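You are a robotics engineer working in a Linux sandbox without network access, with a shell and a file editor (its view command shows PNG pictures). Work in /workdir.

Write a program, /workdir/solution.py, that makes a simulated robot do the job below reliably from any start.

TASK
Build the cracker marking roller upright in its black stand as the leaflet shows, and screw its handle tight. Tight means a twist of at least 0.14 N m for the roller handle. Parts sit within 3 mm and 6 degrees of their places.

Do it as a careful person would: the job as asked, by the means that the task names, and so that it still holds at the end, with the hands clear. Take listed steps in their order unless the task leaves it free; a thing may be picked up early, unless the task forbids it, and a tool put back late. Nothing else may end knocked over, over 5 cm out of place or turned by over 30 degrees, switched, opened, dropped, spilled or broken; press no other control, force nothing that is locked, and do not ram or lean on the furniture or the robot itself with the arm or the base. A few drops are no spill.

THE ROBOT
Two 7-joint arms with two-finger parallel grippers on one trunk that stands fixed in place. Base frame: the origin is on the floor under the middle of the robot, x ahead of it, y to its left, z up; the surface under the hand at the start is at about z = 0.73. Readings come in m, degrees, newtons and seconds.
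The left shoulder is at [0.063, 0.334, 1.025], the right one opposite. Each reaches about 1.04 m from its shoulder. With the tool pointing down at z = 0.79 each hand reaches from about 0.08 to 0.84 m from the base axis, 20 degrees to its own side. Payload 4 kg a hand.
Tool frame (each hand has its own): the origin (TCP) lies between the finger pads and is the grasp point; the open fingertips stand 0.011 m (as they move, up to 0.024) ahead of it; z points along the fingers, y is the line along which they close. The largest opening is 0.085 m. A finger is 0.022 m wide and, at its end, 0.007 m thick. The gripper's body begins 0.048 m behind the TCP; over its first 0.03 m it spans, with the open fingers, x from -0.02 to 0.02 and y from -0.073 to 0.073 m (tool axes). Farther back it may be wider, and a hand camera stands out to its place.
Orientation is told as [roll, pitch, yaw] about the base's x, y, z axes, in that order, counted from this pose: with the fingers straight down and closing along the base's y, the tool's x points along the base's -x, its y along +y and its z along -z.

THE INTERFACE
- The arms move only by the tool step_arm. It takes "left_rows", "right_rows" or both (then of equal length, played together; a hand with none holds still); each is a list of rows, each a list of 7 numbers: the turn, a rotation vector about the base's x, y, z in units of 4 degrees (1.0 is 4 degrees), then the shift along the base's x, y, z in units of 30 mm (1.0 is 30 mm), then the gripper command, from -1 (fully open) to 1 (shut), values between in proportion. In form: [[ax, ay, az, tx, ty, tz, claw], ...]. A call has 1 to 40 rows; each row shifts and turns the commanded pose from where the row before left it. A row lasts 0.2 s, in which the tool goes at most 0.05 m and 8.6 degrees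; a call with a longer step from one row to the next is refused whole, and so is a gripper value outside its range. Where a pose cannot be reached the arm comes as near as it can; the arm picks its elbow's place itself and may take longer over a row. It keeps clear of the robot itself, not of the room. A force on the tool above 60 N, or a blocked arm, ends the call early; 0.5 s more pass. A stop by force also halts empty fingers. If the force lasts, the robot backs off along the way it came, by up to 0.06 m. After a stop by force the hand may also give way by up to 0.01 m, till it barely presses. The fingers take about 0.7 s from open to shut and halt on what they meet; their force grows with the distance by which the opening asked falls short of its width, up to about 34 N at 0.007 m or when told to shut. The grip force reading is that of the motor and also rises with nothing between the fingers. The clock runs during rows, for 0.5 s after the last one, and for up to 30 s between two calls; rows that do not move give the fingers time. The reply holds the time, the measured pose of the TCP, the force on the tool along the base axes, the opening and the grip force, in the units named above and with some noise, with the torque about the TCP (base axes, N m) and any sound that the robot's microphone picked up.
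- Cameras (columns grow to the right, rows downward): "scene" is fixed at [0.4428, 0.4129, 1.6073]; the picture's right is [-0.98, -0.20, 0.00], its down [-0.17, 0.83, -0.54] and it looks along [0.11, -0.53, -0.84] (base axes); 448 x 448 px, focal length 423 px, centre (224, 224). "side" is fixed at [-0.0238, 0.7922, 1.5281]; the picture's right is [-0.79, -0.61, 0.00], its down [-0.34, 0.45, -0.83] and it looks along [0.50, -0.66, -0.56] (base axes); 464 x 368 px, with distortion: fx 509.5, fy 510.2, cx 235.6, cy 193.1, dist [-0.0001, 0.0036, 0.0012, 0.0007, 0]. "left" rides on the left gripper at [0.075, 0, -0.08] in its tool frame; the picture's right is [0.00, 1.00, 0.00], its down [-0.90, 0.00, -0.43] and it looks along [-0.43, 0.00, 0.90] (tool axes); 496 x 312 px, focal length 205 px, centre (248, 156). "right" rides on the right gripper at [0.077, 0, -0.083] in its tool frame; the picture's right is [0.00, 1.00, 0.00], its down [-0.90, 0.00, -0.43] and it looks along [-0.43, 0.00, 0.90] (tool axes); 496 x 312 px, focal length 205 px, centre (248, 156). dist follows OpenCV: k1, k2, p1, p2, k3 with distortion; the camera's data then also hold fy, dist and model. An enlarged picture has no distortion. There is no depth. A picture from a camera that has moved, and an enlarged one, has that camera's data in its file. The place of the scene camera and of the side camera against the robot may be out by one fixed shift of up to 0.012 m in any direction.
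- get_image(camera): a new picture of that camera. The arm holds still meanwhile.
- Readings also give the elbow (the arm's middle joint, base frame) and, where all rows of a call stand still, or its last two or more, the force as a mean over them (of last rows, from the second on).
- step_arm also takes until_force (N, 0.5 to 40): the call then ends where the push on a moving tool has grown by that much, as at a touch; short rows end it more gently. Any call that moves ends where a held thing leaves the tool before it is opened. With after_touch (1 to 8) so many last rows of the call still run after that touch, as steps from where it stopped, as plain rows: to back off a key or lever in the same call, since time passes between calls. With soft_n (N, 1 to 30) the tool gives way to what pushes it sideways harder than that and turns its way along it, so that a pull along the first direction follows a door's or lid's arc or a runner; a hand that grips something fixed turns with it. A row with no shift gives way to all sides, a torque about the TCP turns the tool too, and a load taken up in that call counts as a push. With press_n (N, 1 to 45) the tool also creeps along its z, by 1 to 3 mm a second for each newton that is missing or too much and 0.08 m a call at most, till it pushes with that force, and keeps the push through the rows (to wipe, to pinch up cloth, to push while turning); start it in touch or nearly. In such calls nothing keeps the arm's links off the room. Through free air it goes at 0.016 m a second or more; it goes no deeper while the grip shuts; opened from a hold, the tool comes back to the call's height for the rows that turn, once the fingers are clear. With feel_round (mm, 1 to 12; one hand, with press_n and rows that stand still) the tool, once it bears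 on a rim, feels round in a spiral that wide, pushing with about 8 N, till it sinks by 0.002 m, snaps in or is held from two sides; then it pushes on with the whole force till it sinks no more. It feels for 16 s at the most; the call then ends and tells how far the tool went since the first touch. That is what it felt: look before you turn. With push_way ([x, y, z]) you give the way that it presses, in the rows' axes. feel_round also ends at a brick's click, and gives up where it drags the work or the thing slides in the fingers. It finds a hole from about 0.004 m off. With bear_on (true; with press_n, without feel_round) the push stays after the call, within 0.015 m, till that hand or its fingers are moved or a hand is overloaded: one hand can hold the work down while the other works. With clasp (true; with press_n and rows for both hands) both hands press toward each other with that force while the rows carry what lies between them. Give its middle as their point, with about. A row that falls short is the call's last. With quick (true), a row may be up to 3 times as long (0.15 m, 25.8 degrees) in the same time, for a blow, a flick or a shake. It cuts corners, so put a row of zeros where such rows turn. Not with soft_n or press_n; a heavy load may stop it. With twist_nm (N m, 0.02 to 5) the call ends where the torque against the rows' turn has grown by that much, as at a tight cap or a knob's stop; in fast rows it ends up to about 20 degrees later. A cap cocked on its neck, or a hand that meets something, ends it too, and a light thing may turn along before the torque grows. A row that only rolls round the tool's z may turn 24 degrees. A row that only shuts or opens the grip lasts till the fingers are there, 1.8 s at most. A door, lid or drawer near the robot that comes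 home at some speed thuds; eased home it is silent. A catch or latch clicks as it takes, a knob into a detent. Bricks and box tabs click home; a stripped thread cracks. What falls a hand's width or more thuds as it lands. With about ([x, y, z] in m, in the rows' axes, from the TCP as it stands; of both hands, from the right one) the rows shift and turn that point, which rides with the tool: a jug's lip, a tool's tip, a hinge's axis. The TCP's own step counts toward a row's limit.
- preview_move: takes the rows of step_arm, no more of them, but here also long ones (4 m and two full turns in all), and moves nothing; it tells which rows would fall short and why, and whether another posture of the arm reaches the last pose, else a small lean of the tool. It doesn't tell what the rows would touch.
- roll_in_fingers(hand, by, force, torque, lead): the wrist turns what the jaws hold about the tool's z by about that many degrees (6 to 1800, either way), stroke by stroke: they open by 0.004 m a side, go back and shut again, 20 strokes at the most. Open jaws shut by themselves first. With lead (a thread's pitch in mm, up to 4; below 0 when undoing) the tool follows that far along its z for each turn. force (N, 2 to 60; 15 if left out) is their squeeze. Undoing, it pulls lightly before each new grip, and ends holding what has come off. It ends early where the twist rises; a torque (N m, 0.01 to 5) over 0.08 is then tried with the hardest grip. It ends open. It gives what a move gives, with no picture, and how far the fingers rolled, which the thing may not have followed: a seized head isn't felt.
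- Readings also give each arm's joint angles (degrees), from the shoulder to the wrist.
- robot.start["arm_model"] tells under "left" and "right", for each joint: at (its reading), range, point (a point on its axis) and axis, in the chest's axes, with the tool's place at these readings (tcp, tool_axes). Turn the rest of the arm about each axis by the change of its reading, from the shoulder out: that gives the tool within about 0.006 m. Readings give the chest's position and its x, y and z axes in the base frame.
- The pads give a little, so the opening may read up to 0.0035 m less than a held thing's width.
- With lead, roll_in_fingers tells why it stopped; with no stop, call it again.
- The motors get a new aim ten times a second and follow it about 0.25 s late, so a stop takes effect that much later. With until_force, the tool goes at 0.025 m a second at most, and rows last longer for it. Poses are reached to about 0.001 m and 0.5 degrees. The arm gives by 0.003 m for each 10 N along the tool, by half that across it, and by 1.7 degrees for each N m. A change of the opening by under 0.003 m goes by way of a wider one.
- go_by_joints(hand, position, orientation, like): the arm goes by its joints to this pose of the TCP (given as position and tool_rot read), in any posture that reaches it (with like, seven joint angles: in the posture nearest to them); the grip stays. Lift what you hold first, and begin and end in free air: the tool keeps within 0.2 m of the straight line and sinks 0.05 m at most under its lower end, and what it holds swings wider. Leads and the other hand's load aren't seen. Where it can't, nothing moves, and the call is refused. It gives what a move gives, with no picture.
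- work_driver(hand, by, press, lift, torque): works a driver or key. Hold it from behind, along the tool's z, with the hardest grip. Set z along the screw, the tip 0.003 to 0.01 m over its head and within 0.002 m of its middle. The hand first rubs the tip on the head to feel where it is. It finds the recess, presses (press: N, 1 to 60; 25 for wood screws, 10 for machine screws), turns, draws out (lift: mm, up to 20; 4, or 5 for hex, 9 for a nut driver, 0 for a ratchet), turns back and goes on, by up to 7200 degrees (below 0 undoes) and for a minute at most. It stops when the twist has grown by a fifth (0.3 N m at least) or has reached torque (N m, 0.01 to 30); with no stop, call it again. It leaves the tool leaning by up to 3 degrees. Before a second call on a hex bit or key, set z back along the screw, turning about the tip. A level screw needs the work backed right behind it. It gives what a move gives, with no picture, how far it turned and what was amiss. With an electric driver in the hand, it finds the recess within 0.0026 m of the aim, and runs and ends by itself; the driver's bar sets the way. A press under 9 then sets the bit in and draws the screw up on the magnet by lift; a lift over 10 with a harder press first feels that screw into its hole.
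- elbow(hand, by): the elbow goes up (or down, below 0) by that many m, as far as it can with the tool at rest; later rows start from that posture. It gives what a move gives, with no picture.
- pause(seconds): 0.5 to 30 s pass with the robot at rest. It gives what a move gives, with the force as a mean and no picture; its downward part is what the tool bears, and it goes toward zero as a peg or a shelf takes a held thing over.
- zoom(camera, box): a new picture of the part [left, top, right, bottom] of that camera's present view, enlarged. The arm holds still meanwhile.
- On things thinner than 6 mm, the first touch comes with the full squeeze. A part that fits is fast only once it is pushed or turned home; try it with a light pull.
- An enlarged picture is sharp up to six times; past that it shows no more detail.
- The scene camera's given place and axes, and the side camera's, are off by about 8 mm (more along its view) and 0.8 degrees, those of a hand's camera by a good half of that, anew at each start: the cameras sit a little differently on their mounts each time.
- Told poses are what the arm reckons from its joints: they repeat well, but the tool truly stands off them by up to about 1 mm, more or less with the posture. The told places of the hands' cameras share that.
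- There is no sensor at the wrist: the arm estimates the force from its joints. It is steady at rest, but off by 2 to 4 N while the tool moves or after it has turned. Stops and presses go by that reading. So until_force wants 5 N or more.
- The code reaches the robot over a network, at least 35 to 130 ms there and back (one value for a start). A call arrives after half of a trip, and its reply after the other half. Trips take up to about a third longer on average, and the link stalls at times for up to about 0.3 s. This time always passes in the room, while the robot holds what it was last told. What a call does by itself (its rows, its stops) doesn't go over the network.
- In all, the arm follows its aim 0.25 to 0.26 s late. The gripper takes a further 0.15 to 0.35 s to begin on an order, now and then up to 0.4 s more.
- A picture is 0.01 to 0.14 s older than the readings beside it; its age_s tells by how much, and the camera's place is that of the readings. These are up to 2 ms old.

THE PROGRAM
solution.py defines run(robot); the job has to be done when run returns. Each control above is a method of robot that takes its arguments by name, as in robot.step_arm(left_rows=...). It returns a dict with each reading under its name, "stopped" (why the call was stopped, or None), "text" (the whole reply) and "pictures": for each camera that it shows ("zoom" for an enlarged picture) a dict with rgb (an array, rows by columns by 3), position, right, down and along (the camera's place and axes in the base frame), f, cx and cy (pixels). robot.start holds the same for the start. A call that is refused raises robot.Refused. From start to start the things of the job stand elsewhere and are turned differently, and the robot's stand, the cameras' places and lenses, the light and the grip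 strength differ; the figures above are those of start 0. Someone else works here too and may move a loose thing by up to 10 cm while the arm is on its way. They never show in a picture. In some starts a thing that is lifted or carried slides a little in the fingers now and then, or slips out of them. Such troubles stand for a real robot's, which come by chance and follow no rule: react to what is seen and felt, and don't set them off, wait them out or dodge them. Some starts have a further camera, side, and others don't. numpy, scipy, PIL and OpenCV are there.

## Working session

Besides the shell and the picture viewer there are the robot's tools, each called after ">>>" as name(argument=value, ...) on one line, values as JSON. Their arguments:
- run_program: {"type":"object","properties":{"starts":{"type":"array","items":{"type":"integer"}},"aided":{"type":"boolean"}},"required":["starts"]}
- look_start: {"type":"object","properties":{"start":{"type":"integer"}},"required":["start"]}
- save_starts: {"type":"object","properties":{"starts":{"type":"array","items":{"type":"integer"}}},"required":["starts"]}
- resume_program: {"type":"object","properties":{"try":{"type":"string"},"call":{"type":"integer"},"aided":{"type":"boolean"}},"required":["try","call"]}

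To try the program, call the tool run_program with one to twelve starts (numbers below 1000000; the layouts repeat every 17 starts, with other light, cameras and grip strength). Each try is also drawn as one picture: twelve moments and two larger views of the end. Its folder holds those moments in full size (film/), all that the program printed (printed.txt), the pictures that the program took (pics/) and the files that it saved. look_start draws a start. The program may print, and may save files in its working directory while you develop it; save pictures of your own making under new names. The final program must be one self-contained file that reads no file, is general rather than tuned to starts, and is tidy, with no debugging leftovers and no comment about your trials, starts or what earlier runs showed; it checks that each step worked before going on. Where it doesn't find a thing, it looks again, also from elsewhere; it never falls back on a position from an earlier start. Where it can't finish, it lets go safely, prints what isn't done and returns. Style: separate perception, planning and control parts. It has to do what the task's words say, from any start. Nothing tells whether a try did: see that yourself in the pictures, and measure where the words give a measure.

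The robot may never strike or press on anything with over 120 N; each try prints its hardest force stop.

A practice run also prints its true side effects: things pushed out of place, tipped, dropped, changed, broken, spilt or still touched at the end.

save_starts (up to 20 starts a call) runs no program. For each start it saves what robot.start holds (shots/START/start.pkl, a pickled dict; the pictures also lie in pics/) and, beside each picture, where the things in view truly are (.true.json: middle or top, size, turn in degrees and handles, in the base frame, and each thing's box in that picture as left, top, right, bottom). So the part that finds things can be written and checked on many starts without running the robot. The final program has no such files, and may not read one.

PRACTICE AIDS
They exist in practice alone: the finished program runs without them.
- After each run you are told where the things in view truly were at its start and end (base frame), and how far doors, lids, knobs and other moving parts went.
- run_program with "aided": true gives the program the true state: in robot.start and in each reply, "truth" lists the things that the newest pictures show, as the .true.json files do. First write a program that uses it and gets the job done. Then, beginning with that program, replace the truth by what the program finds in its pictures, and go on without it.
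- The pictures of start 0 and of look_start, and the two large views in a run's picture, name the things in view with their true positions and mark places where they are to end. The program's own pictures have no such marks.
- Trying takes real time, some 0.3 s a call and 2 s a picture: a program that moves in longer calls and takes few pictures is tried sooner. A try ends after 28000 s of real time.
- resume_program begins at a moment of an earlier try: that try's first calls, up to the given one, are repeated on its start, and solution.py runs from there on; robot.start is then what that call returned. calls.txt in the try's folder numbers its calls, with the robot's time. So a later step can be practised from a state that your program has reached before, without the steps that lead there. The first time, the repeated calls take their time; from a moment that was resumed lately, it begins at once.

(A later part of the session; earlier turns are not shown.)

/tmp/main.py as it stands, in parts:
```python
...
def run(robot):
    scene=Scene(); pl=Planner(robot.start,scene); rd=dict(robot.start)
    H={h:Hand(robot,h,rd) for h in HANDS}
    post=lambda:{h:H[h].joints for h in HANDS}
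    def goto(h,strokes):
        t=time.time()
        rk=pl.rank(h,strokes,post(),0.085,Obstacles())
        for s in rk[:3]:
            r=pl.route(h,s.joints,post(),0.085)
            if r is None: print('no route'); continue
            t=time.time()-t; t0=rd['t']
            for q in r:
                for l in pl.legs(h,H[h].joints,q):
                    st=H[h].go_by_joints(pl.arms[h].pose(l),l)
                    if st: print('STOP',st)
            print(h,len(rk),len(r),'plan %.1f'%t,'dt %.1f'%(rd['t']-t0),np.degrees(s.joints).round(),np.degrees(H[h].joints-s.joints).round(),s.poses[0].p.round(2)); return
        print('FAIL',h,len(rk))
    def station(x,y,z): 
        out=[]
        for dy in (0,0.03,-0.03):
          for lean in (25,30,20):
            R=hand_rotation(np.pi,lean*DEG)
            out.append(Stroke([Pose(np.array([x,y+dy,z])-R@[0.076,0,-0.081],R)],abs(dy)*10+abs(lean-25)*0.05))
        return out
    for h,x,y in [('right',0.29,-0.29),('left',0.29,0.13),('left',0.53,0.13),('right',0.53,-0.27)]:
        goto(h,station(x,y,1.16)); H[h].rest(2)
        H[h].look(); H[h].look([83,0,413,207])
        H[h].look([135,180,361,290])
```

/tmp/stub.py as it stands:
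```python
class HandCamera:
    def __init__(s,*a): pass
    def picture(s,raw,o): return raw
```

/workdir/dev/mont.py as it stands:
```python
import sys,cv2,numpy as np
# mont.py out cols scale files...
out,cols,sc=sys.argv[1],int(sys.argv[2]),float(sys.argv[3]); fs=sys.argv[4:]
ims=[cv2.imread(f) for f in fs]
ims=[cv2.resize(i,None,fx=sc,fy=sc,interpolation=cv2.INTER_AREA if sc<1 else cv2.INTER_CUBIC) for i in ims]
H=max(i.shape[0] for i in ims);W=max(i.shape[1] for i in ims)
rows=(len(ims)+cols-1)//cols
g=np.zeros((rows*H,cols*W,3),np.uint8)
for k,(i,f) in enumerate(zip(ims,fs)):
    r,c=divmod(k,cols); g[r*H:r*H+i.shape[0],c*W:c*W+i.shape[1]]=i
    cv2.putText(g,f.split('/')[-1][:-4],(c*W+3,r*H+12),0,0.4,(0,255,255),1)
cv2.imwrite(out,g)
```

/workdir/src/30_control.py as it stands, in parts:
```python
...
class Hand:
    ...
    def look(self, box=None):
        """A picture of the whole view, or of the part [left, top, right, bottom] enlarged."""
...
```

View /tmp/a.png

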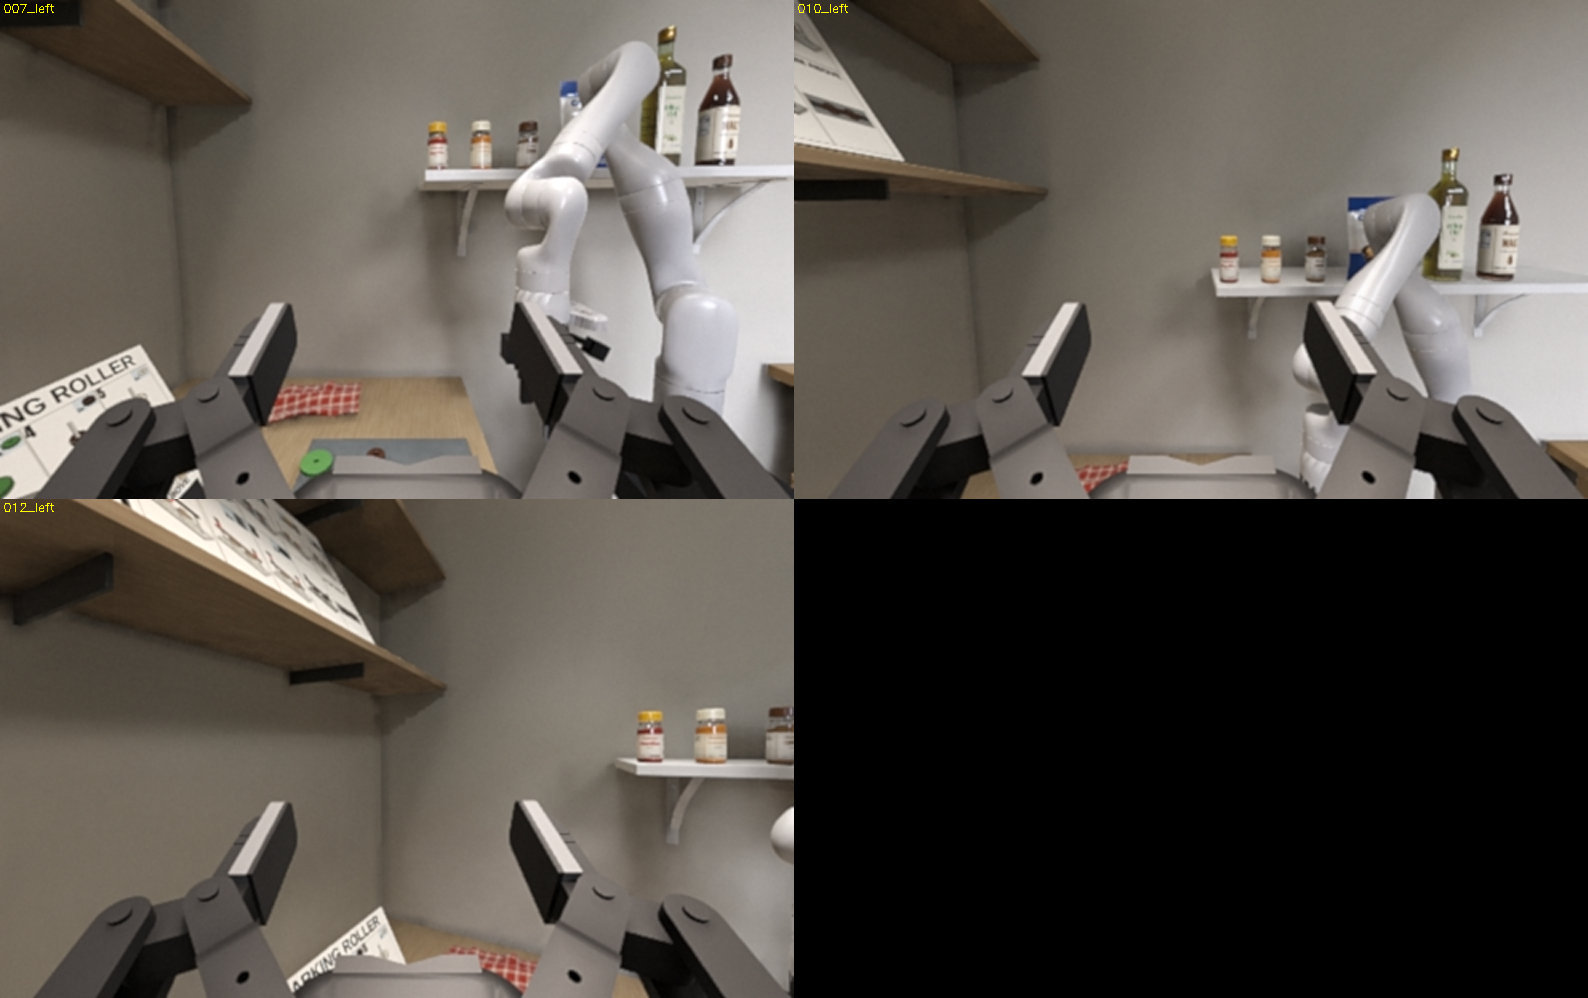

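```bash
cd /workdir; python3 - <<'E'
s=open('/tmp/main.py').read()
s=s.replace("def station(x,y,z):","def station(x,y,z,l0):").replace("for lean in (25,30,20)","for lean in (l0,l0+4,l0-4)").replace("abs(lean-25)","abs(lean-l0)")
s=s.replace("for h,x,y in [('right',0.29,-0.29),('left',0.29,0.13),('left',0.53,0.13),('right',0.53,-0.27)]","for h,x,y,l in [('right',0.53,-0.28,25),('right',0.37,-0.28,9),('left',0.53,0.13,25),('left',0.37,0.13,9)]").replace("station(x,y,1.16)","station(x,y,1.16,l)")
s=s.replace("H[h].look(); H[h].look([83,0,413,207])\n        H[h].look([135,180,361,290])","H[h].look([83,0,413,207])\n        if l==9: H[h].look([135,180,361,290])")
s=s.replace("print(h,len(rk),len(r)","0 and print(h,len(rk),len(r)")
open('/tmp/main.py','w').write(s)
E
cat src/00_head.py /tmp/stub.py src/20_plan.py src/30_control.py /tmp/main.py > solution.py
```

```text
(no output)
```

>>> run_program(starts=[17,19,21,22,24,26,29,30,31])

```text
start 17: the program ran to its end; ended at 29 s after 16 calls; force stops 0; side effects: none; picture: runs/011_start17/film.png
truly, at the start (base frame, m): roller stand middle [0.656, -0.075, 0.76], turned -19.0 degrees; roller axle middle [0.48, -0.07, 0.752], turned 98.0 degrees; guide ring middle [0.712, -0.344, 0.745], turned 115.0 degrees; short spacer middle [0.457, 0.109, 0.746], turned -84.0 degrees; marking wheel middle [0.573, 0.042, 0.746], turned -163.0 degrees; long spacer middle [0.44, -0.279, 0.751], turned -31.0 degrees; marking wheel middle [0.648, -0.235, 0.746], turned -126.0 degrees; long spacer middle [0.714, 0.138, 0.751], turned 122.0 degrees; marking wheel middle [0.421, 0.19, 0.746], turned 28.0 degrees; short spacer middle [0.603, -0.359, 0.746], turned 144.0 degrees; guide ring middle [0.545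, 0.135, 0.745], turned 120.0 degrees; roller handle middle [0.802, -0.09, 0.742], turned 41.0 degrees; spice jar middle [0.47, -0.523, 1.34], turned 168.0 degrees; spice jar middle [0.376, -0.519, 1.34], turned -167.0 degrees; spice jar middle [0.273, -0.522, 1.34], turned -177.0 degrees; grey prep board middle [0.58, -0.06, 0.735], turned -90.0 degrees
truly, at the end (base frame, m): roller stand middle [0.656, -0.075, 0.76], turned -19.0 degrees; roller axle middle [0.48, -0.07, 0.752], turned 98.0 degrees; guide ring middle [0.712, -0.344, 0.745], turned 115.0 degrees; short spacer middle [0.457, 0.109, 0.746], turned -84.0 degrees; marking wheel middle [0.573, 0.042, 0.746], turned -163.0 degrees; long spacer middle [0.44, -0.279, 0.751], turned -31.0 degrees; marking wheel middle [0.648, -0.235, 0.746], turned -126.0 degrees; long spacer middle [0.714, 0.138, 0.751], turned 122.0 degrees; marking wheel middle [0.421, 0.19, 0.746], turned 28.0 degrees; short spacer middle [0.603, -0.359, 0.746], turned 144.0 degrees; guide ring middle [0.545, 0.135, 0.745], turned 120.0 degrees; roller handle middle [0.802, -0.09, 0.742], turned 41.0 degrees; spice jar middle [0.273, -0.522, 1.34], turned -177.0 degrees; spice jar middle [0.376, -0.519, 1.34], turned -167.0 degrees; spice jar middle [0.47, -0.523, 1.34], turned 168.0 degrees; bag of roasted peanuts middle [0.136, -0.528, 1.385], turned 179.0 degrees

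start 19: the program ran to its end; ended at 26 s after 14 calls; force stops 0; side effects: none; picture: runs/011_start19/film.png
truly, at the start (base frame, m): roller stand middle [0.464, 0.01, 0.76], turned -91.0 degrees; roller axle middle [0.378, -0.069, 0.752], turned 88.0 degrees; guide ring middle [0.453, -0.304, 0.745], turned -46.0 degrees; short spacer middle [0.515, 0.126, 0.746], turned 10.0 degrees; marking wheel middle [0.327, 0.169, 0.746], turned 28.0 degrees; long spacer middle [0.54, -0.383, 0.751], turned -72.0 degrees; marking wheel middle [0.641, -0.36, 0.744], turned -115.0 degrees; long spacer middle [0.65, -0.235, 0.746], turned 166.0 degrees; marking wheel middle [0.634, 0.011, 0.746], turned -145.0 degrees; short spacer middle [0.469, -0.424, 0.744], turned -169.0 degrees; guide ring middle [0.35, 0.279, 0.745], turned -151.0 degrees; roller handle middle [0.507, -0.232, 0.77], turned 165.0 degrees; grey prep board middle [0.478, -0.059, 0.735], turned -90.0 degrees; red cloth middle [0.689, -0.564, 0.735], its own corners [[0.824, -0.494, 0.731], [0.817, -0.639, 0.731], [0.567, -0.665, 0.731], [0.559, -0.528, 0.731]], 56% lying open; leaflet middle [0.827, -0.138, 0.863], turned -80.0 degrees
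truly, at the end (base frame, m): roller stand middle [0.464, 0.01, 0.76], turned -91.0 degrees; roller axle middle [0.378, -0.069, 0.752], turned 88.0 degrees; guide ring middle [0.453, -0.304, 0.745], turned -46.0 degrees; short spacer middle [0.515, 0.126, 0.746], turned 10.0 degrees; marking wheel middle [0.327, 0.169, 0.746], turned 28.0 degrees; long spacer middle [0.54, -0.383, 0.751], turned -72.0 degrees; marking wheel middle [0.641, -0.36, 0.744], turned -115.0 degrees; long spacer middle [0.65, -0.235, 0.746], turned 166.0 degrees; marking wheel middle [0.634, 0.011, 0.746], turned -145.0 degrees; short spacer middle [0.469, -0.424, 0.744], turned -169.0 degrees; guide ring middle [0.35, 0.279, 0.745], turned -151.0 degrees; roller handle middle [0.507, -0.232, 0.77], turned 165.0 degrees; grey prep board middle [0.478, -0.059, 0.735], turned -90.0 degrees

start 21: the program ran to its end; ended at 26 s after 15 calls; force stops 0; side effects: none; picture: runs/011_start21/film.png
truly, at the start (base frame, m): roller stand middle [0.548, -0.087, 0.76], turned 71.0 degrees; roller axle middle [0.43, -0.12, 0.752], turned 92.0 degrees; guide ring middle [0.43, -0.465, 0.745], turned 93.0 degrees; short spacer middle [0.663, -0.062, 0.746], turned -179.0 degrees; marking wheel middle [0.506, 0.185, 0.746], turned 103.0 degrees; long spacer middle [0.7, -0.168, 0.747], turned 76.0 degrees; marking wheel middle [0.621, -0.459, 0.746], turned -114.0 degrees; long spacer middle [0.361, 0.133, 0.748], turned -18.0 degrees; marking wheel middle [0.409, 0.221, 0.746], turned -169.0 degrees; short spacer middle [0.528, -0.485, 0.741], turned -149.0 degrees; guide ring middle [0.487, 0.075, 0.745], turned 114.0 degrees; roller handle middle [0.354, -0.188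, 0.76], turned -71.0 degrees; grey prep board middle [0.53, -0.11, 0.735], turned -90.0 degrees; red cloth middle [0.74, -0.614, 0.735], its own corners [[0.875, -0.543, 0.731], [0.868, -0.689, 0.731], [0.617, -0.714, 0.731], [0.61, -0.578, 0.731]], 56% lying open; leaflet middle [0.843, -0.027, 0.863], turned -89.0 degrees
truly, at the end (base frame, m): roller stand middle [0.548, -0.087, 0.76], turned 71.0 degrees; roller axle middle [0.43, -0.12, 0.752], turned 92.0 degrees; guide ring middle [0.43, -0.465, 0.745], turned 93.0 degrees; short spacer middle [0.663, -0.062, 0.746], turned -179.0 degrees; marking wheel middle [0.506, 0.185, 0.746], turned 103.0 degrees; long spacer middle [0.7, -0.168, 0.747], turned 76.0 degrees; marking wheel middle [0.621, -0.459, 0.746], turned -114.0 degrees; long spacer middle [0.361, 0.133, 0.748], turned -18.0 degrees; marking wheel middle [0.409, 0.221, 0.746], turned -169.0 degrees; short spacer middle [0.528, -0.485, 0.741], turned -149.0 degrees; guide ring middle [0.487, 0.075, 0.745], turned 114.0 degrees; roller handle middle [0.354, -0.188, 0.76], turned -71.0 degrees; grey prep board middle [0.53, -0.11, 0.735], turned -90.0 degrees

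start 22: the program ran to its end; ended at 28 s after 15 calls; force stops 0; side effects: none; picture: runs/011_start22/film.png
truly, at the start (base frame, m): roller stand middle [0.686, 0.038, 0.76], turned 75.0 degrees; roller axle middle [0.482, -0.058, 0.752], turned 102.0 degrees; guide ring middle [0.672, -0.152, 0.745], turned 31.0 degrees; short spacer middle [0.559, 0.059, 0.746], turned 84.0 degrees; marking wheel middle [0.423, 0.132, 0.746], turned -47.0 degrees; long spacer middle [0.59, -0.405, 0.751], turned 24.0 degrees; marking wheel middle [0.552, -0.26, 0.746], turned 62.0 degrees; long spacer middle [0.754, 0.243, 0.746], turned -69.0 degrees; marking wheel middle [0.668, 0.218, 0.746], turned -24.0 degrees; short spacer middle [0.418, -0.322, 0.744], turned 117.0 degrees; guide ring middle [0.413, 0.257, 0.743], turned 53.0 degrees; roller handle middle [0.613, -0.222, 0.77], turned -177.0 degrees; grey prep board middle [0.582, -0.048, 0.735], turned -90.0 degrees
truly, at the end (base frame, m): roller stand middle [0.686, 0.038, 0.76], turned 75.0 degrees; roller axle middle [0.482, -0.058, 0.752], turned 102.0 degrees; guide ring middle [0.672, -0.152, 0.745], turned 31.0 degrees; short spacer middle [0.559, 0.059, 0.746], turned 84.0 degrees; marking wheel middle [0.423, 0.132, 0.746], turned -47.0 degrees; long spacer middle [0.59, -0.405, 0.751], turned 24.0 degrees; marking wheel middle [0.552, -0.26, 0.746], turned 62.0 degrees; long spacer middle [0.754, 0.243, 0.746], turned -69.0 degrees; marking wheel middle [0.668, 0.218, 0.746], turned -24.0 degrees; short spacer middle [0.418, -0.322, 0.744], turned 117.0 degrees; guide ring middle [0.413, 0.257, 0.743], turned 53.0 degrees; roller handle middle [0.613, -0.222, 0.77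], turned -177.0 degrees

start 24: the program ran to its end; ended at 26 s after 15 calls; force stops 0; side effects: none; picture: runs/011_start24/film.png
truly, at the start (base frame, m): roller stand middle [0.682, -0.301, 0.76], turned 3.0 degrees; roller axle middle [0.471, -0.074, 0.752], turned 101.0 degrees; guide ring middle [0.557, -0.364, 0.745], turned -20.0 degrees; short spacer middle [0.664, 0.246, 0.746], turned 59.0 degrees; marking wheel middle [0.548, 0.107, 0.746], turned -39.0 degrees; long spacer middle [0.739, -0.203, 0.748], turned 99.0 degrees; marking wheel middle [0.565, -0.236, 0.746], turned -57.0 degrees; long spacer middle [0.72, -0.086, 0.751], turned -113.0 degrees; marking wheel middle [0.406, 0.207, 0.743], turned 55.0 degrees; short spacer middle [0.426, -0.324, 0.746], turned -5.0 degrees; guide ring middle [0.42, 0.115, 0.745], turned 98.0 degrees; roller handle middle [0.764, 0.097, 0.742], turned 52.0 degrees; grey prep board middle [0.571, -0.065, 0.735], turned -91.0 degrees; red cloth middle [0.79, -0.564, 0.735], its own corners [[0.925, -0.493, 0.731], [0.918, -0.639, 0.731], [0.667, -0.664, 0.731], [0.66, -0.528, 0.731]], 56% lying open
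truly, at the end (base frame, m): roller stand middle [0.682, -0.301, 0.76], turned 3.0 degrees; roller axle middle [0.471, -0.074, 0.752], turned 101.0 degrees; guide ring middle [0.557, -0.364, 0.745], turned -20.0 degrees; short spacer middle [0.664, 0.246, 0.746], turned 59.0 degrees; marking wheel middle [0.548, 0.107, 0.746], turned -39.0 degrees; long spacer middle [0.739, -0.203, 0.748], turned 99.0 degrees; marking wheel middle [0.565, -0.236, 0.746], turned -57.0 degrees; long spacer middle [0.72, -0.086, 0.751], turned -113.0 degrees; marking wheel middle [0.406, 0.207, 0.743], turned 55.0 degrees; short spacer middle [0.426, -0.324, 0.746], turned -5.0 degrees; guide ring middle [0.42, 0.115, 0.745], turned 98.0 degrees; roller handle middle [0.764, 0.097, 0.742], turned 52.0 degrees

start 26: the program ran to its end; ended at 27 s after 15 calls; force stops 0; side effects: none; picture: runs/011_start26/film.png
truly, at the start (base frame, m): roller stand middle [0.509, -0.208, 0.76], turned -42.0 degrees; roller axle middle [0.378, -0.184, 0.752], turned 93.0 degrees; guide ring middle [0.504, -0.499, 0.745], turned 88.0 degrees; short spacer middle [0.306, 0.069, 0.741], turned 25.0 degrees; marking wheel middle [0.489, 0.018, 0.746], turned -167.0 degrees; long spacer middle [0.627, -0.116, 0.751], turned -114.0 degrees; marking wheel middle [0.506, -0.35, 0.746], turned -162.0 degrees; long spacer middle [0.307, -0.034, 0.747], turned 177.0 degrees; marking wheel middle [0.559, 0.169, 0.746], turned -32.0 degrees; short spacer middle [0.327, -0.386, 0.746], turned 125.0 degrees; guide ring middle [0.582, -0.012, 0.745], turned 176.0 degrees; roller handle middle [0.598, -0.503, 0.77], turned 166.0 degrees; grey prep board middle [0.478, -0.175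, 0.735], turned -91.0 degrees; leaflet middle [0.833, -0.172, 0.863], turned -91.0 degrees
truly, at the end (base frame, m): roller stand middle [0.509, -0.208, 0.76], turned -42.0 degrees; roller axle middle [0.378, -0.184, 0.752], turned 93.0 degrees; guide ring middle [0.504, -0.499, 0.745], turned 88.0 degrees; short spacer middle [0.306, 0.069, 0.741], turned 25.0 degrees; marking wheel middle [0.489, 0.018, 0.746], turned -167.0 degrees; long spacer middle [0.627, -0.116, 0.751], turned -114.0 degrees; marking wheel middle [0.506, -0.35, 0.746], turned -162.0 degrees; long spacer middle [0.307, -0.034, 0.747], turned 177.0 degrees; marking wheel middle [0.559, 0.169, 0.746], turned -32.0 degrees; short spacer middle [0.327, -0.386, 0.746], turned 125.0 degrees; guide ring middle [0.582, -0.012, 0.745], turned 176.0 degrees; roller handle middle [0.598, -0.503, 0.77], turned 166.0 degrees; grey prep board middle [0.478, -0.175, 0.735], turned -91.0 degrees

start 29: the program ran to its end; ended at 26 s after 14 calls; force stops 0; side effects: none; picture: runs/011_start29/film.png
truly, at the start (base frame, m): roller stand middle [0.489, -0.095, 0.76], turned 5.0 degrees; roller axle middle [0.38, -0.07, 0.752], turned 91.0 degrees; guide ring middle [0.621, -0.166, 0.745], turned -156.0 degrees; short spacer middle [0.394, 0.289, 0.746], turned -165.0 degrees; marking wheel middle [0.517, 0.305, 0.744], turned 16.0 degrees; long spacer middle [0.345, -0.223, 0.751], turned 7.0 degrees; marking wheel middle [0.312, -0.296, 0.743], turned -27.0 degrees; long spacer middle [0.576, 0.012, 0.751], turned 98.0 degrees; marking wheel middle [0.652, 0.219, 0.741], turned 41.0 degrees; short spacer middle [0.47, -0.263, 0.746], turned 145.0 degrees; guide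 ring middle [0.437, 0.17, 0.745], turned -64.0 degrees; roller handle middle [0.619, -0.047, 0.77], turned -128.0 degrees; grey prep board middle [0.48, -0.06, 0.735], turned -90.0 degrees; red cloth middle [0.69, -0.564, 0.735], its own corners [[0.825, -0.493, 0.731], [0.818, -0.639, 0.731], [0.567, -0.664, 0.731], [0.56, -0.528, 0.731]], 56% lying open
truly, at the end (base frame, m): roller stand middle [0.489, -0.095, 0.76], turned 5.0 degrees; roller axle middle [0.38, -0.07, 0.752], turned 91.0 degrees; guide ring middle [0.621, -0.166, 0.745], turned -156.0 degrees; short spacer middle [0.394, 0.289, 0.746], turned -165.0 degrees; marking wheel middle [0.517, 0.305, 0.744], turned 16.0 degrees; long spacer middle [0.345, -0.223, 0.751], turned 7.0 degrees; marking wheel middle [0.312, -0.296, 0.743], turned -27.0 degrees; long spacer middle [0.576, 0.012, 0.751], turned 98.0 degrees; marking wheel middle [0.652, 0.219, 0.741], turned 41.0 degrees; short spacer middle [0.47, -0.263, 0.746], turned 145.0 degrees; guide ring middle [0.437, 0.17, 0.745], turned -64.0 degrees; roller handle middle [0.619, -0.047, 0.77], turned -128.0 degrees; grey prep board middle [0.48, -0.06, 0.735], turned -90.0 degrees

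start 30: the program ran to its end; ended at 26 s after 15 calls; force stops 0; side effects: none; picture: runs/011_start30/film.png
truly, at the start (base frame, m): roller stand middle [0.546, -0.11, 0.76], turned 119.0 degrees; roller axle middle [0.43, -0.17, 0.752], turned 91.0 degrees; guide ring middle [0.391, -0.34, 0.745], turned 154.0 degrees; short spacer middle [0.651, 0.018, 0.746], turned -116.0 degrees; marking wheel middle [0.477, 0.195, 0.746], turned 130.0 degrees; long spacer middle [0.36, -0.095, 0.747], turned 179.0 degrees; marking wheel middle [0.574, -0.488, 0.746], turned -177.0 degrees; long spacer middle [0.705, -0.237, 0.746], turned 48.0 degrees; marking wheel middle [0.53, 0.067, 0.746], turned 33.0 degrees; short spacer middle [0.521, -0.405, 0.746], turned 30.0 degrees; guide ring middle [0.671, 0.143, 0.745], turned 95.0 degrees; roller handle middle [0.402, -0.015, 0.77], turned 142.0 degrees; grey prep board middle [0.53, -0.16, 0.735], turned -90.0 degrees; red cloth middle [0.74, -0.664, 0.735], its own corners [[0.875, -0.593, 0.731], [0.868, -0.739, 0.731], [0.617, -0.764, 0.731], [0.61, -0.628, 0.731]], 56% lying open; spice jar middle [0.42, -0.623, 1.34], turned 168.0 degrees; leaflet middle [0.859, -0.272, 0.863], turned -85.0 degrees
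truly, at the end (base frame, m): roller stand middle [0.546, -0.11, 0.76], turned 119.0 degrees; roller axle middle [0.43, -0.17, 0.752], turned 91.0 degrees; guide ring middle [0.391, -0.34, 0.745], turned 154.0 degrees; short spacer middle [0.651, 0.018, 0.746], turned -116.0 degrees; marking wheel middle [0.477, 0.195, 0.746], turned 130.0 degrees; long spacer middle [0.36, -0.095, 0.747], turned 179.0 degrees; marking wheel middle [0.574, -0.488, 0.746], turned -177.0 degrees; long spacer middle [0.705, -0.237, 0.746], turned 48.0 degrees; marking wheel middle [0.53, 0.067, 0.746], turned 33.0 degrees; short spacer middle [0.521, -0.405, 0.746], turned 30.0 degrees; guide ring middle [0.671, 0.143, 0.745], turned 95.0 degrees; roller handle middle [0.402, -0.015, 0.77], turned 142.0 degrees; grey prep board middle [0.53, -0.16, 0.735], turned -90.0 degrees

start 31: the program ran to its end; ended at 28 s after 15 calls; force stops 0; side effects: none; picture: runs/011_start31/film.png
truly, at the start (base frame, m): roller stand middle [0.513, -0.012, 0.76], turned -88.0 degrees; roller axle middle [0.283, -0.123, 0.752], turned 104.0 degrees; guide ring middle [0.351, -0.484, 0.742], turned -108.0 degrees; short spacer middle [0.317, 0.03, 0.746], turned -110.0 degrees; marking wheel middle [0.497, 0.099, 0.746], turned 14.0 degrees; long spacer middle [0.209, -0.059, 0.746], turned 163.0 degrees; marking wheel middle [0.533, -0.178, 0.746], turned -166.0 degrees; long spacer middle [0.216, 0.088, 0.747], turned -123.0 degrees; marking wheel middle [0.382, -0.118, 0.746], turned 68.0 degrees; short spacer middle [0.381, -0.024, 0.746], turned -41.0 degrees; guide ring middle [0.509, 0.218, 0.745], turned 133.0 degrees; roller handle middle [0.309, -0.413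, 0.77], turned -22.0 degrees; grey prep board middle [0.383, -0.115, 0.735], turned -91.0 degrees; cream cloth middle [0.607, 0.4, 0.739], its own corners [[0.484, 0.305, 0.731], [0.491, 0.456, 0.731], [0.729, 0.501, 0.731], [0.728, 0.34, 0.731]], 43% lying open; leaflet middle [0.726, -0.175, 0.863], turned -77.0 degrees
truly, at the end (base frame, m): roller stand middle [0.513, -0.012, 0.76], turned -88.0 degrees; roller axle middle [0.283, -0.123, 0.752], turned 104.0 degrees; guide ring middle [0.351, -0.484, 0.742], turned -108.0 degrees; short spacer middle [0.317, 0.03, 0.746], turned -110.0 degrees; marking wheel middle [0.497, 0.099, 0.746], turned 14.0 degrees; long spacer middle [0.209, -0.059, 0.746], turned 163.0 degrees; marking wheel middle [0.533, -0.178, 0.746], turned -166.0 degrees; long spacer middle [0.216, 0.088, 0.747], turned -123.0 degrees; marking wheel middle [0.382, -0.118, 0.746], turned 68.0 degrees; short spacer middle [0.381, -0.024, 0.746], turned -41.0 degrees; guide ring middle [0.509, 0.218, 0.745], turned 133.0 degrees; roller handle middle [0.309, -0.413, 0.77], turned -22.0 degrees; grey prep board middle [0.383, -0.115, 0.735], turned -91.0 degrees
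```

```bash
cd /workdir; ls runs/011_start17/pics/*.png; python3 dev/mont.py /tmp/a.png 4 0.8 $(for s in 17 19 22 29 31; do ls runs/011_start$s/pics/*zoom.png | sed -n '1p;2p;4p;5p'; done)
```

```text
runs/011_start17/pics/000_left.png
runs/011_start17/pics/000_right.png
runs/011_start17/pics/000_scene.png
runs/011_start17/pics/000_side.png
runs/011_start17/pics/006_zoom.png
runs/011_start17/pics/010_zoom.png
runs/011_start17/pics/011_zoom.png
runs/011_start17/pics/015_zoom.png
runs/011_start17/pics/018_zoom.png
runs/011_start17/pics/019_zoom.png
```

View /tmp/a.png

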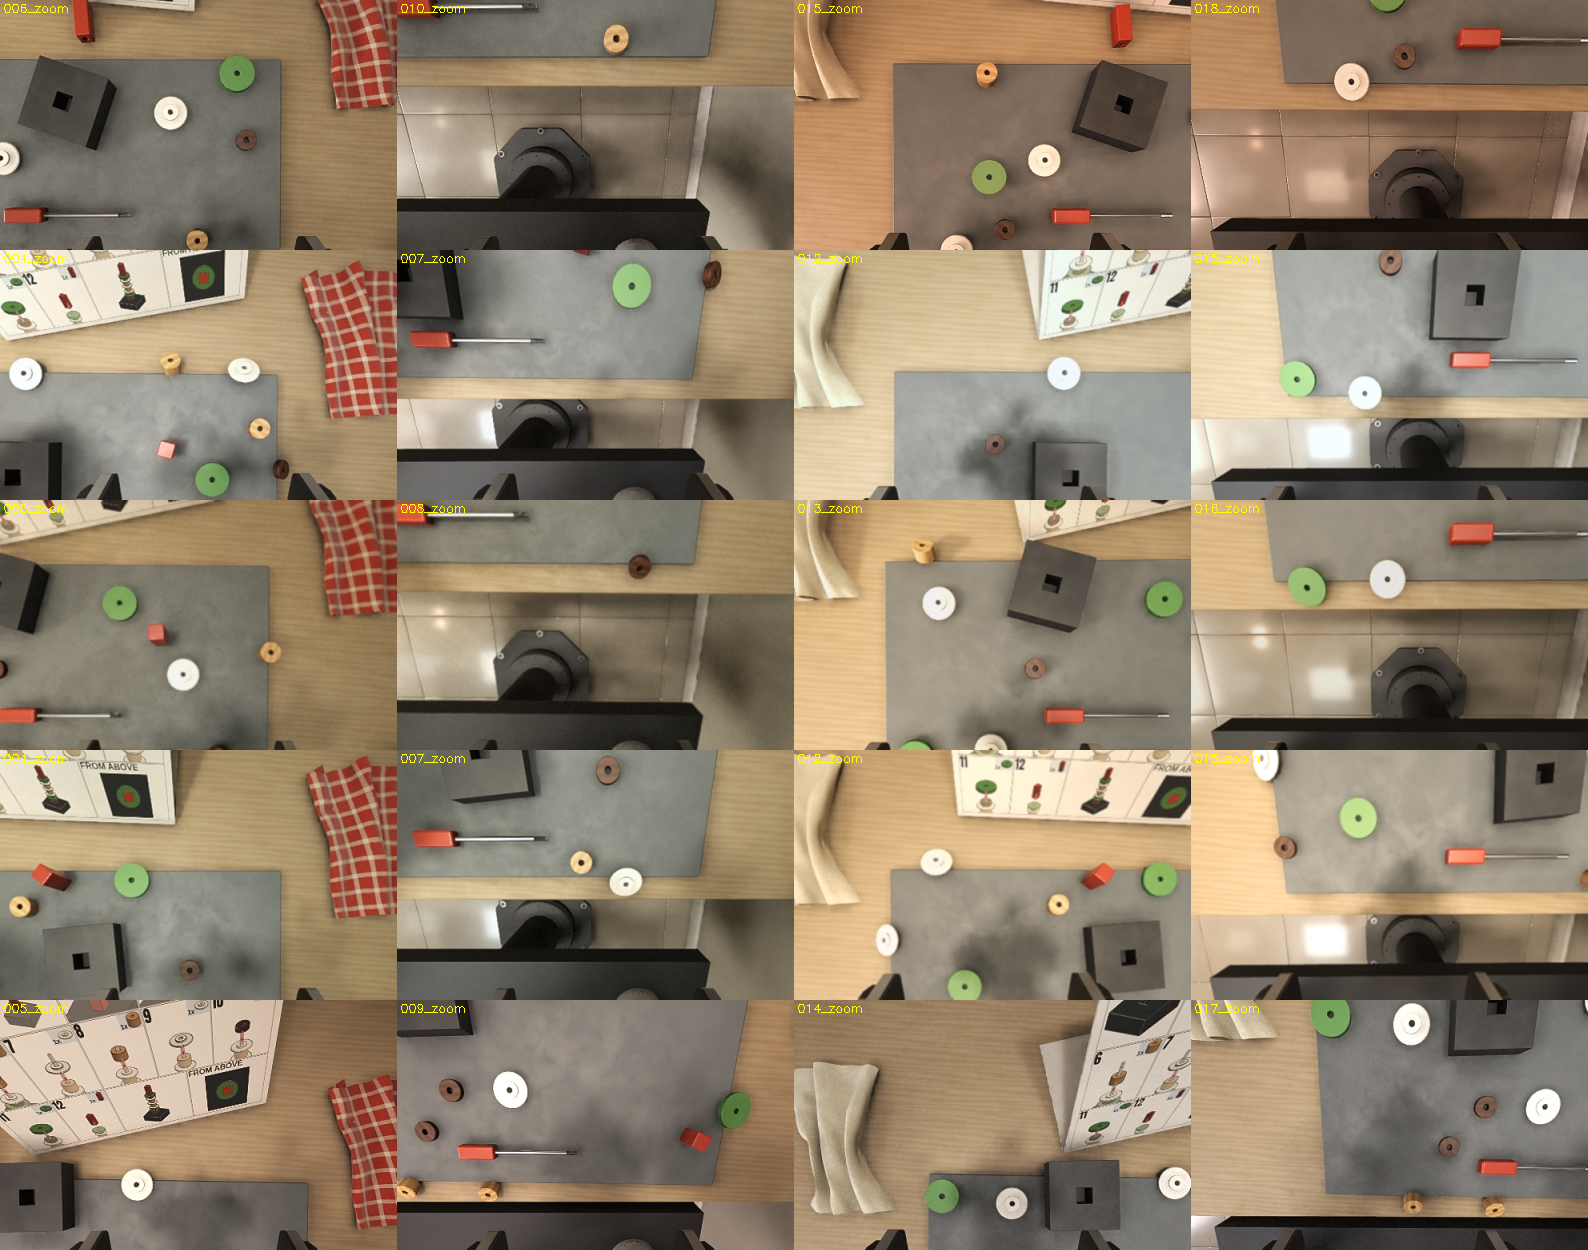

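```bash
cd /workdir; ls; ls src dev runs; cat src/00_head.py
```

```text
dev
pics
runs
shots
solution.py
src
start0
dev:
__pycache__
kin.py
mont.py
u.py
xl.py

runs:
002_start0
003_start0
004_start1
005_start1
006_start1
007_start1
008_start0
009_start0
010_start0
010_start14
011_start17
011_start19
011_start21
011_start22
011_start24
011_start26
011_start29
011_start30
011_start31

src:
00_head.py
20_plan.py
30_control.py
"""Build the cracker marking roller upright in its stand and screw its handle tight.

The file has five parts: the things and their geometry, perception (hand cameras),
planning (postures, routes, grasps), control (the robot's calls) and the job itself.
Lengths are in metres, angles in radians unless a name says otherwise.
"""
from dataclasses import dataclass, field

import cv2
import numpy as np
from scipy.spatial.transform import Rotation

# ======================================================================================
# Things and geometry
# ======================================================================================

HANDS = ("left", "right")
EX, EY, EZ = np.eye(3)
DEG = np.pi / 180

# The leaflet's steps 3 to 11, from the axle's grip upward. The handle comes last.
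STACK = ("guide ring", "short spacer", "marking wheel", "long spacer", "marking wheel",
         "long spacer", "marking wheel", "short spacer", "guide ring")

# Half sizes in each thing's own frame; z is its axis. The axle's frame lies in the middle
# of its red grip with z toward the thread, the handle's z points away from its hole.
HALF_SIZE = {
    "guide ring": (0.029, 0.029, 0.005),
    "short spacer": (0.017, 0.017, 0.006),
    "long spacer": (0.017, 0.017, 0.011),
    "marking wheel": (0.027, 0.027, 0.006),
    "handle": (0.012, 0.012, 0.030),
    "axle": (0.012, 0.012, 0.030),
    "stand": (0.055, 0.055, 0.020),
    "board": (0.160, 0.360, 0.005),
}
DISCS = frozenset(STACK)
BORE_RADIUS = 0.0045
HUB_RADIUS = 0.013
WHEEL_RIM_HALF = 0.0015
ROD_RADIUS = 0.004
ROD_LENGTH = 0.140
SOCKET_HALF = 0.0128
SOCKET_DEPTH = 0.034
THREAD_PITCH = 0.00125
LEAFLET_WIDTH, LEAFLET_DEPTH, LEAFLET_HEIGHT = 0.42, 0.193, 0.265
LEAFLET_LEAN = 30 * DEG
TABLE_Z = 0.730
BOARD_Z = TABLE_Z + 2 * HALF_SIZE["board"][2]

MAX_OPENING = 0.085
PAD_HALF_WIDTH = 0.011
FINGERS_DOWN = np.diag([-1.0, 1.0, -1.0])


class Trouble(Exception):
    """A step did not work; the text says what was seen or felt."""


def unit(v):
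    v = np.asarray(v, float)
    return v / np.maximum(np.linalg.norm(v, axis=-1, keepdims=True), 1e-12)


def turn(rotation_vector):
    return Rotation.from_rotvec(rotation_vector).as_matrix()


def turn_between(start, end):
    """The rotation vector, in base axes, that takes orientation start to orientation end."""
    return Rotation.from_matrix(end @ np.swapaxes(start, -1, -2)).as_rotvec()


def angle_between(a, b):
    return float(np.arccos(np.clip(unit(a) @ unit(b), -1, 1)))


def swing(a, b):
    """The smallest rotation that takes direction a to direction b."""
    axis = np.cross(a, b)
    if np.linalg.norm(axis) < 1e-9:
        axis = np.cross(a, EX if abs(unit(a)[0]) < 0.9 else EY)
    return turn(unit(axis) * angle_between(a, b))


def hand_rotation(yaw, lean):
    """Fingers down, leaned so that the camera's side rises, then turned about the vertical."""
    return turn(yaw * EZ) @ turn(lean * EY) @ FINGERS_DOWN


def fingertip_reach(opening):
    """How far the fingertips stand ahead of the TCP; they swing on parallel links."""
    link = 0.0571
    return 0.024 - 0.9 * (link - np.sqrt(link ** 2 - (opening / 2 - 0.0046) ** 2))


@dataclass(frozen=True, eq=False)
class Pose:
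    """A place p and an orientation R, whose columns are the frame's axes."""
    p: np.ndarray
    R: np.ndarray = field(default_factory=lambda: np.eye(3))

    @property
    def axis(self):
        return self.R[:, 2]

    def __matmul__(self, other):
        return Pose(self.apply(other.p), self.R @ other.R)

    def inverse(self):
        return Pose(-self.R.T @ self.p, self.R.T)

    def apply(self, points):
        return np.asarray(points) @ self.R.T + self.p

    def local(self, points):
        return (np.asarray(points) - self.p) @ self.R

    def shifted(self, shift):
        return Pose(self.p + shift, self.R)

    def turned(self, rotation, about):
        return Pose(about + rotation @ (self.p - about), rotation @ self.R)

    def toward(self, other, share):
        return Pose(self.p + share * (other.p - self.p),
                    turn(share * turn_between(self.R, other.R)) @ self.R)

    def gap(self, other):
        """The distance and the angle to another pose."""
        return np.linalg.norm(other.p - self.p), np.linalg.norm(turn_between(self.R, other.R))


@dataclass(eq=False)
class Thing:
    kind: str
    pose: Pose

    @property
    def half(self):
        return np.array(HALF_SIZE[self.kind])

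    @property
    def tilt(self):
        return angle_between(self.pose.axis, EZ)


@dataclass
class Scene:
    """What is known of the work place."""
    board: Thing = None
    leaflet: Pose = None    # the middle of its front foot line; x points away from the robot
    stand: Thing = None
    loose: list = field(default_factory=list)
    stack_height: float = None    # of the discs on the axle; None while the stand is empty

    @property
    def shoulder(self):
        """The top of the seated axle's grip, on which the first disc rests."""
        rise = HALF_SIZE["stand"][2] - SOCKET_DEPTH + 2 * HALF_SIZE["axle"][2]
        return self.stand.pose.p + rise * EZ

    @property
    def tip(self):
        return self.shoulder + ROD_LENGTH * EZ

    def off_board(self, point):
        """How far a point lies beyond the board's edge, seen from above; below 0 on the board."""
        return np.max(np.abs(self.board.pose.local(point)[..., :2]) - self.board.half[:2], axis=-1)

    def surface_z(self, point):
        return BOARD_Z if self.off_board(point) < 0 else TABLE_Z
```

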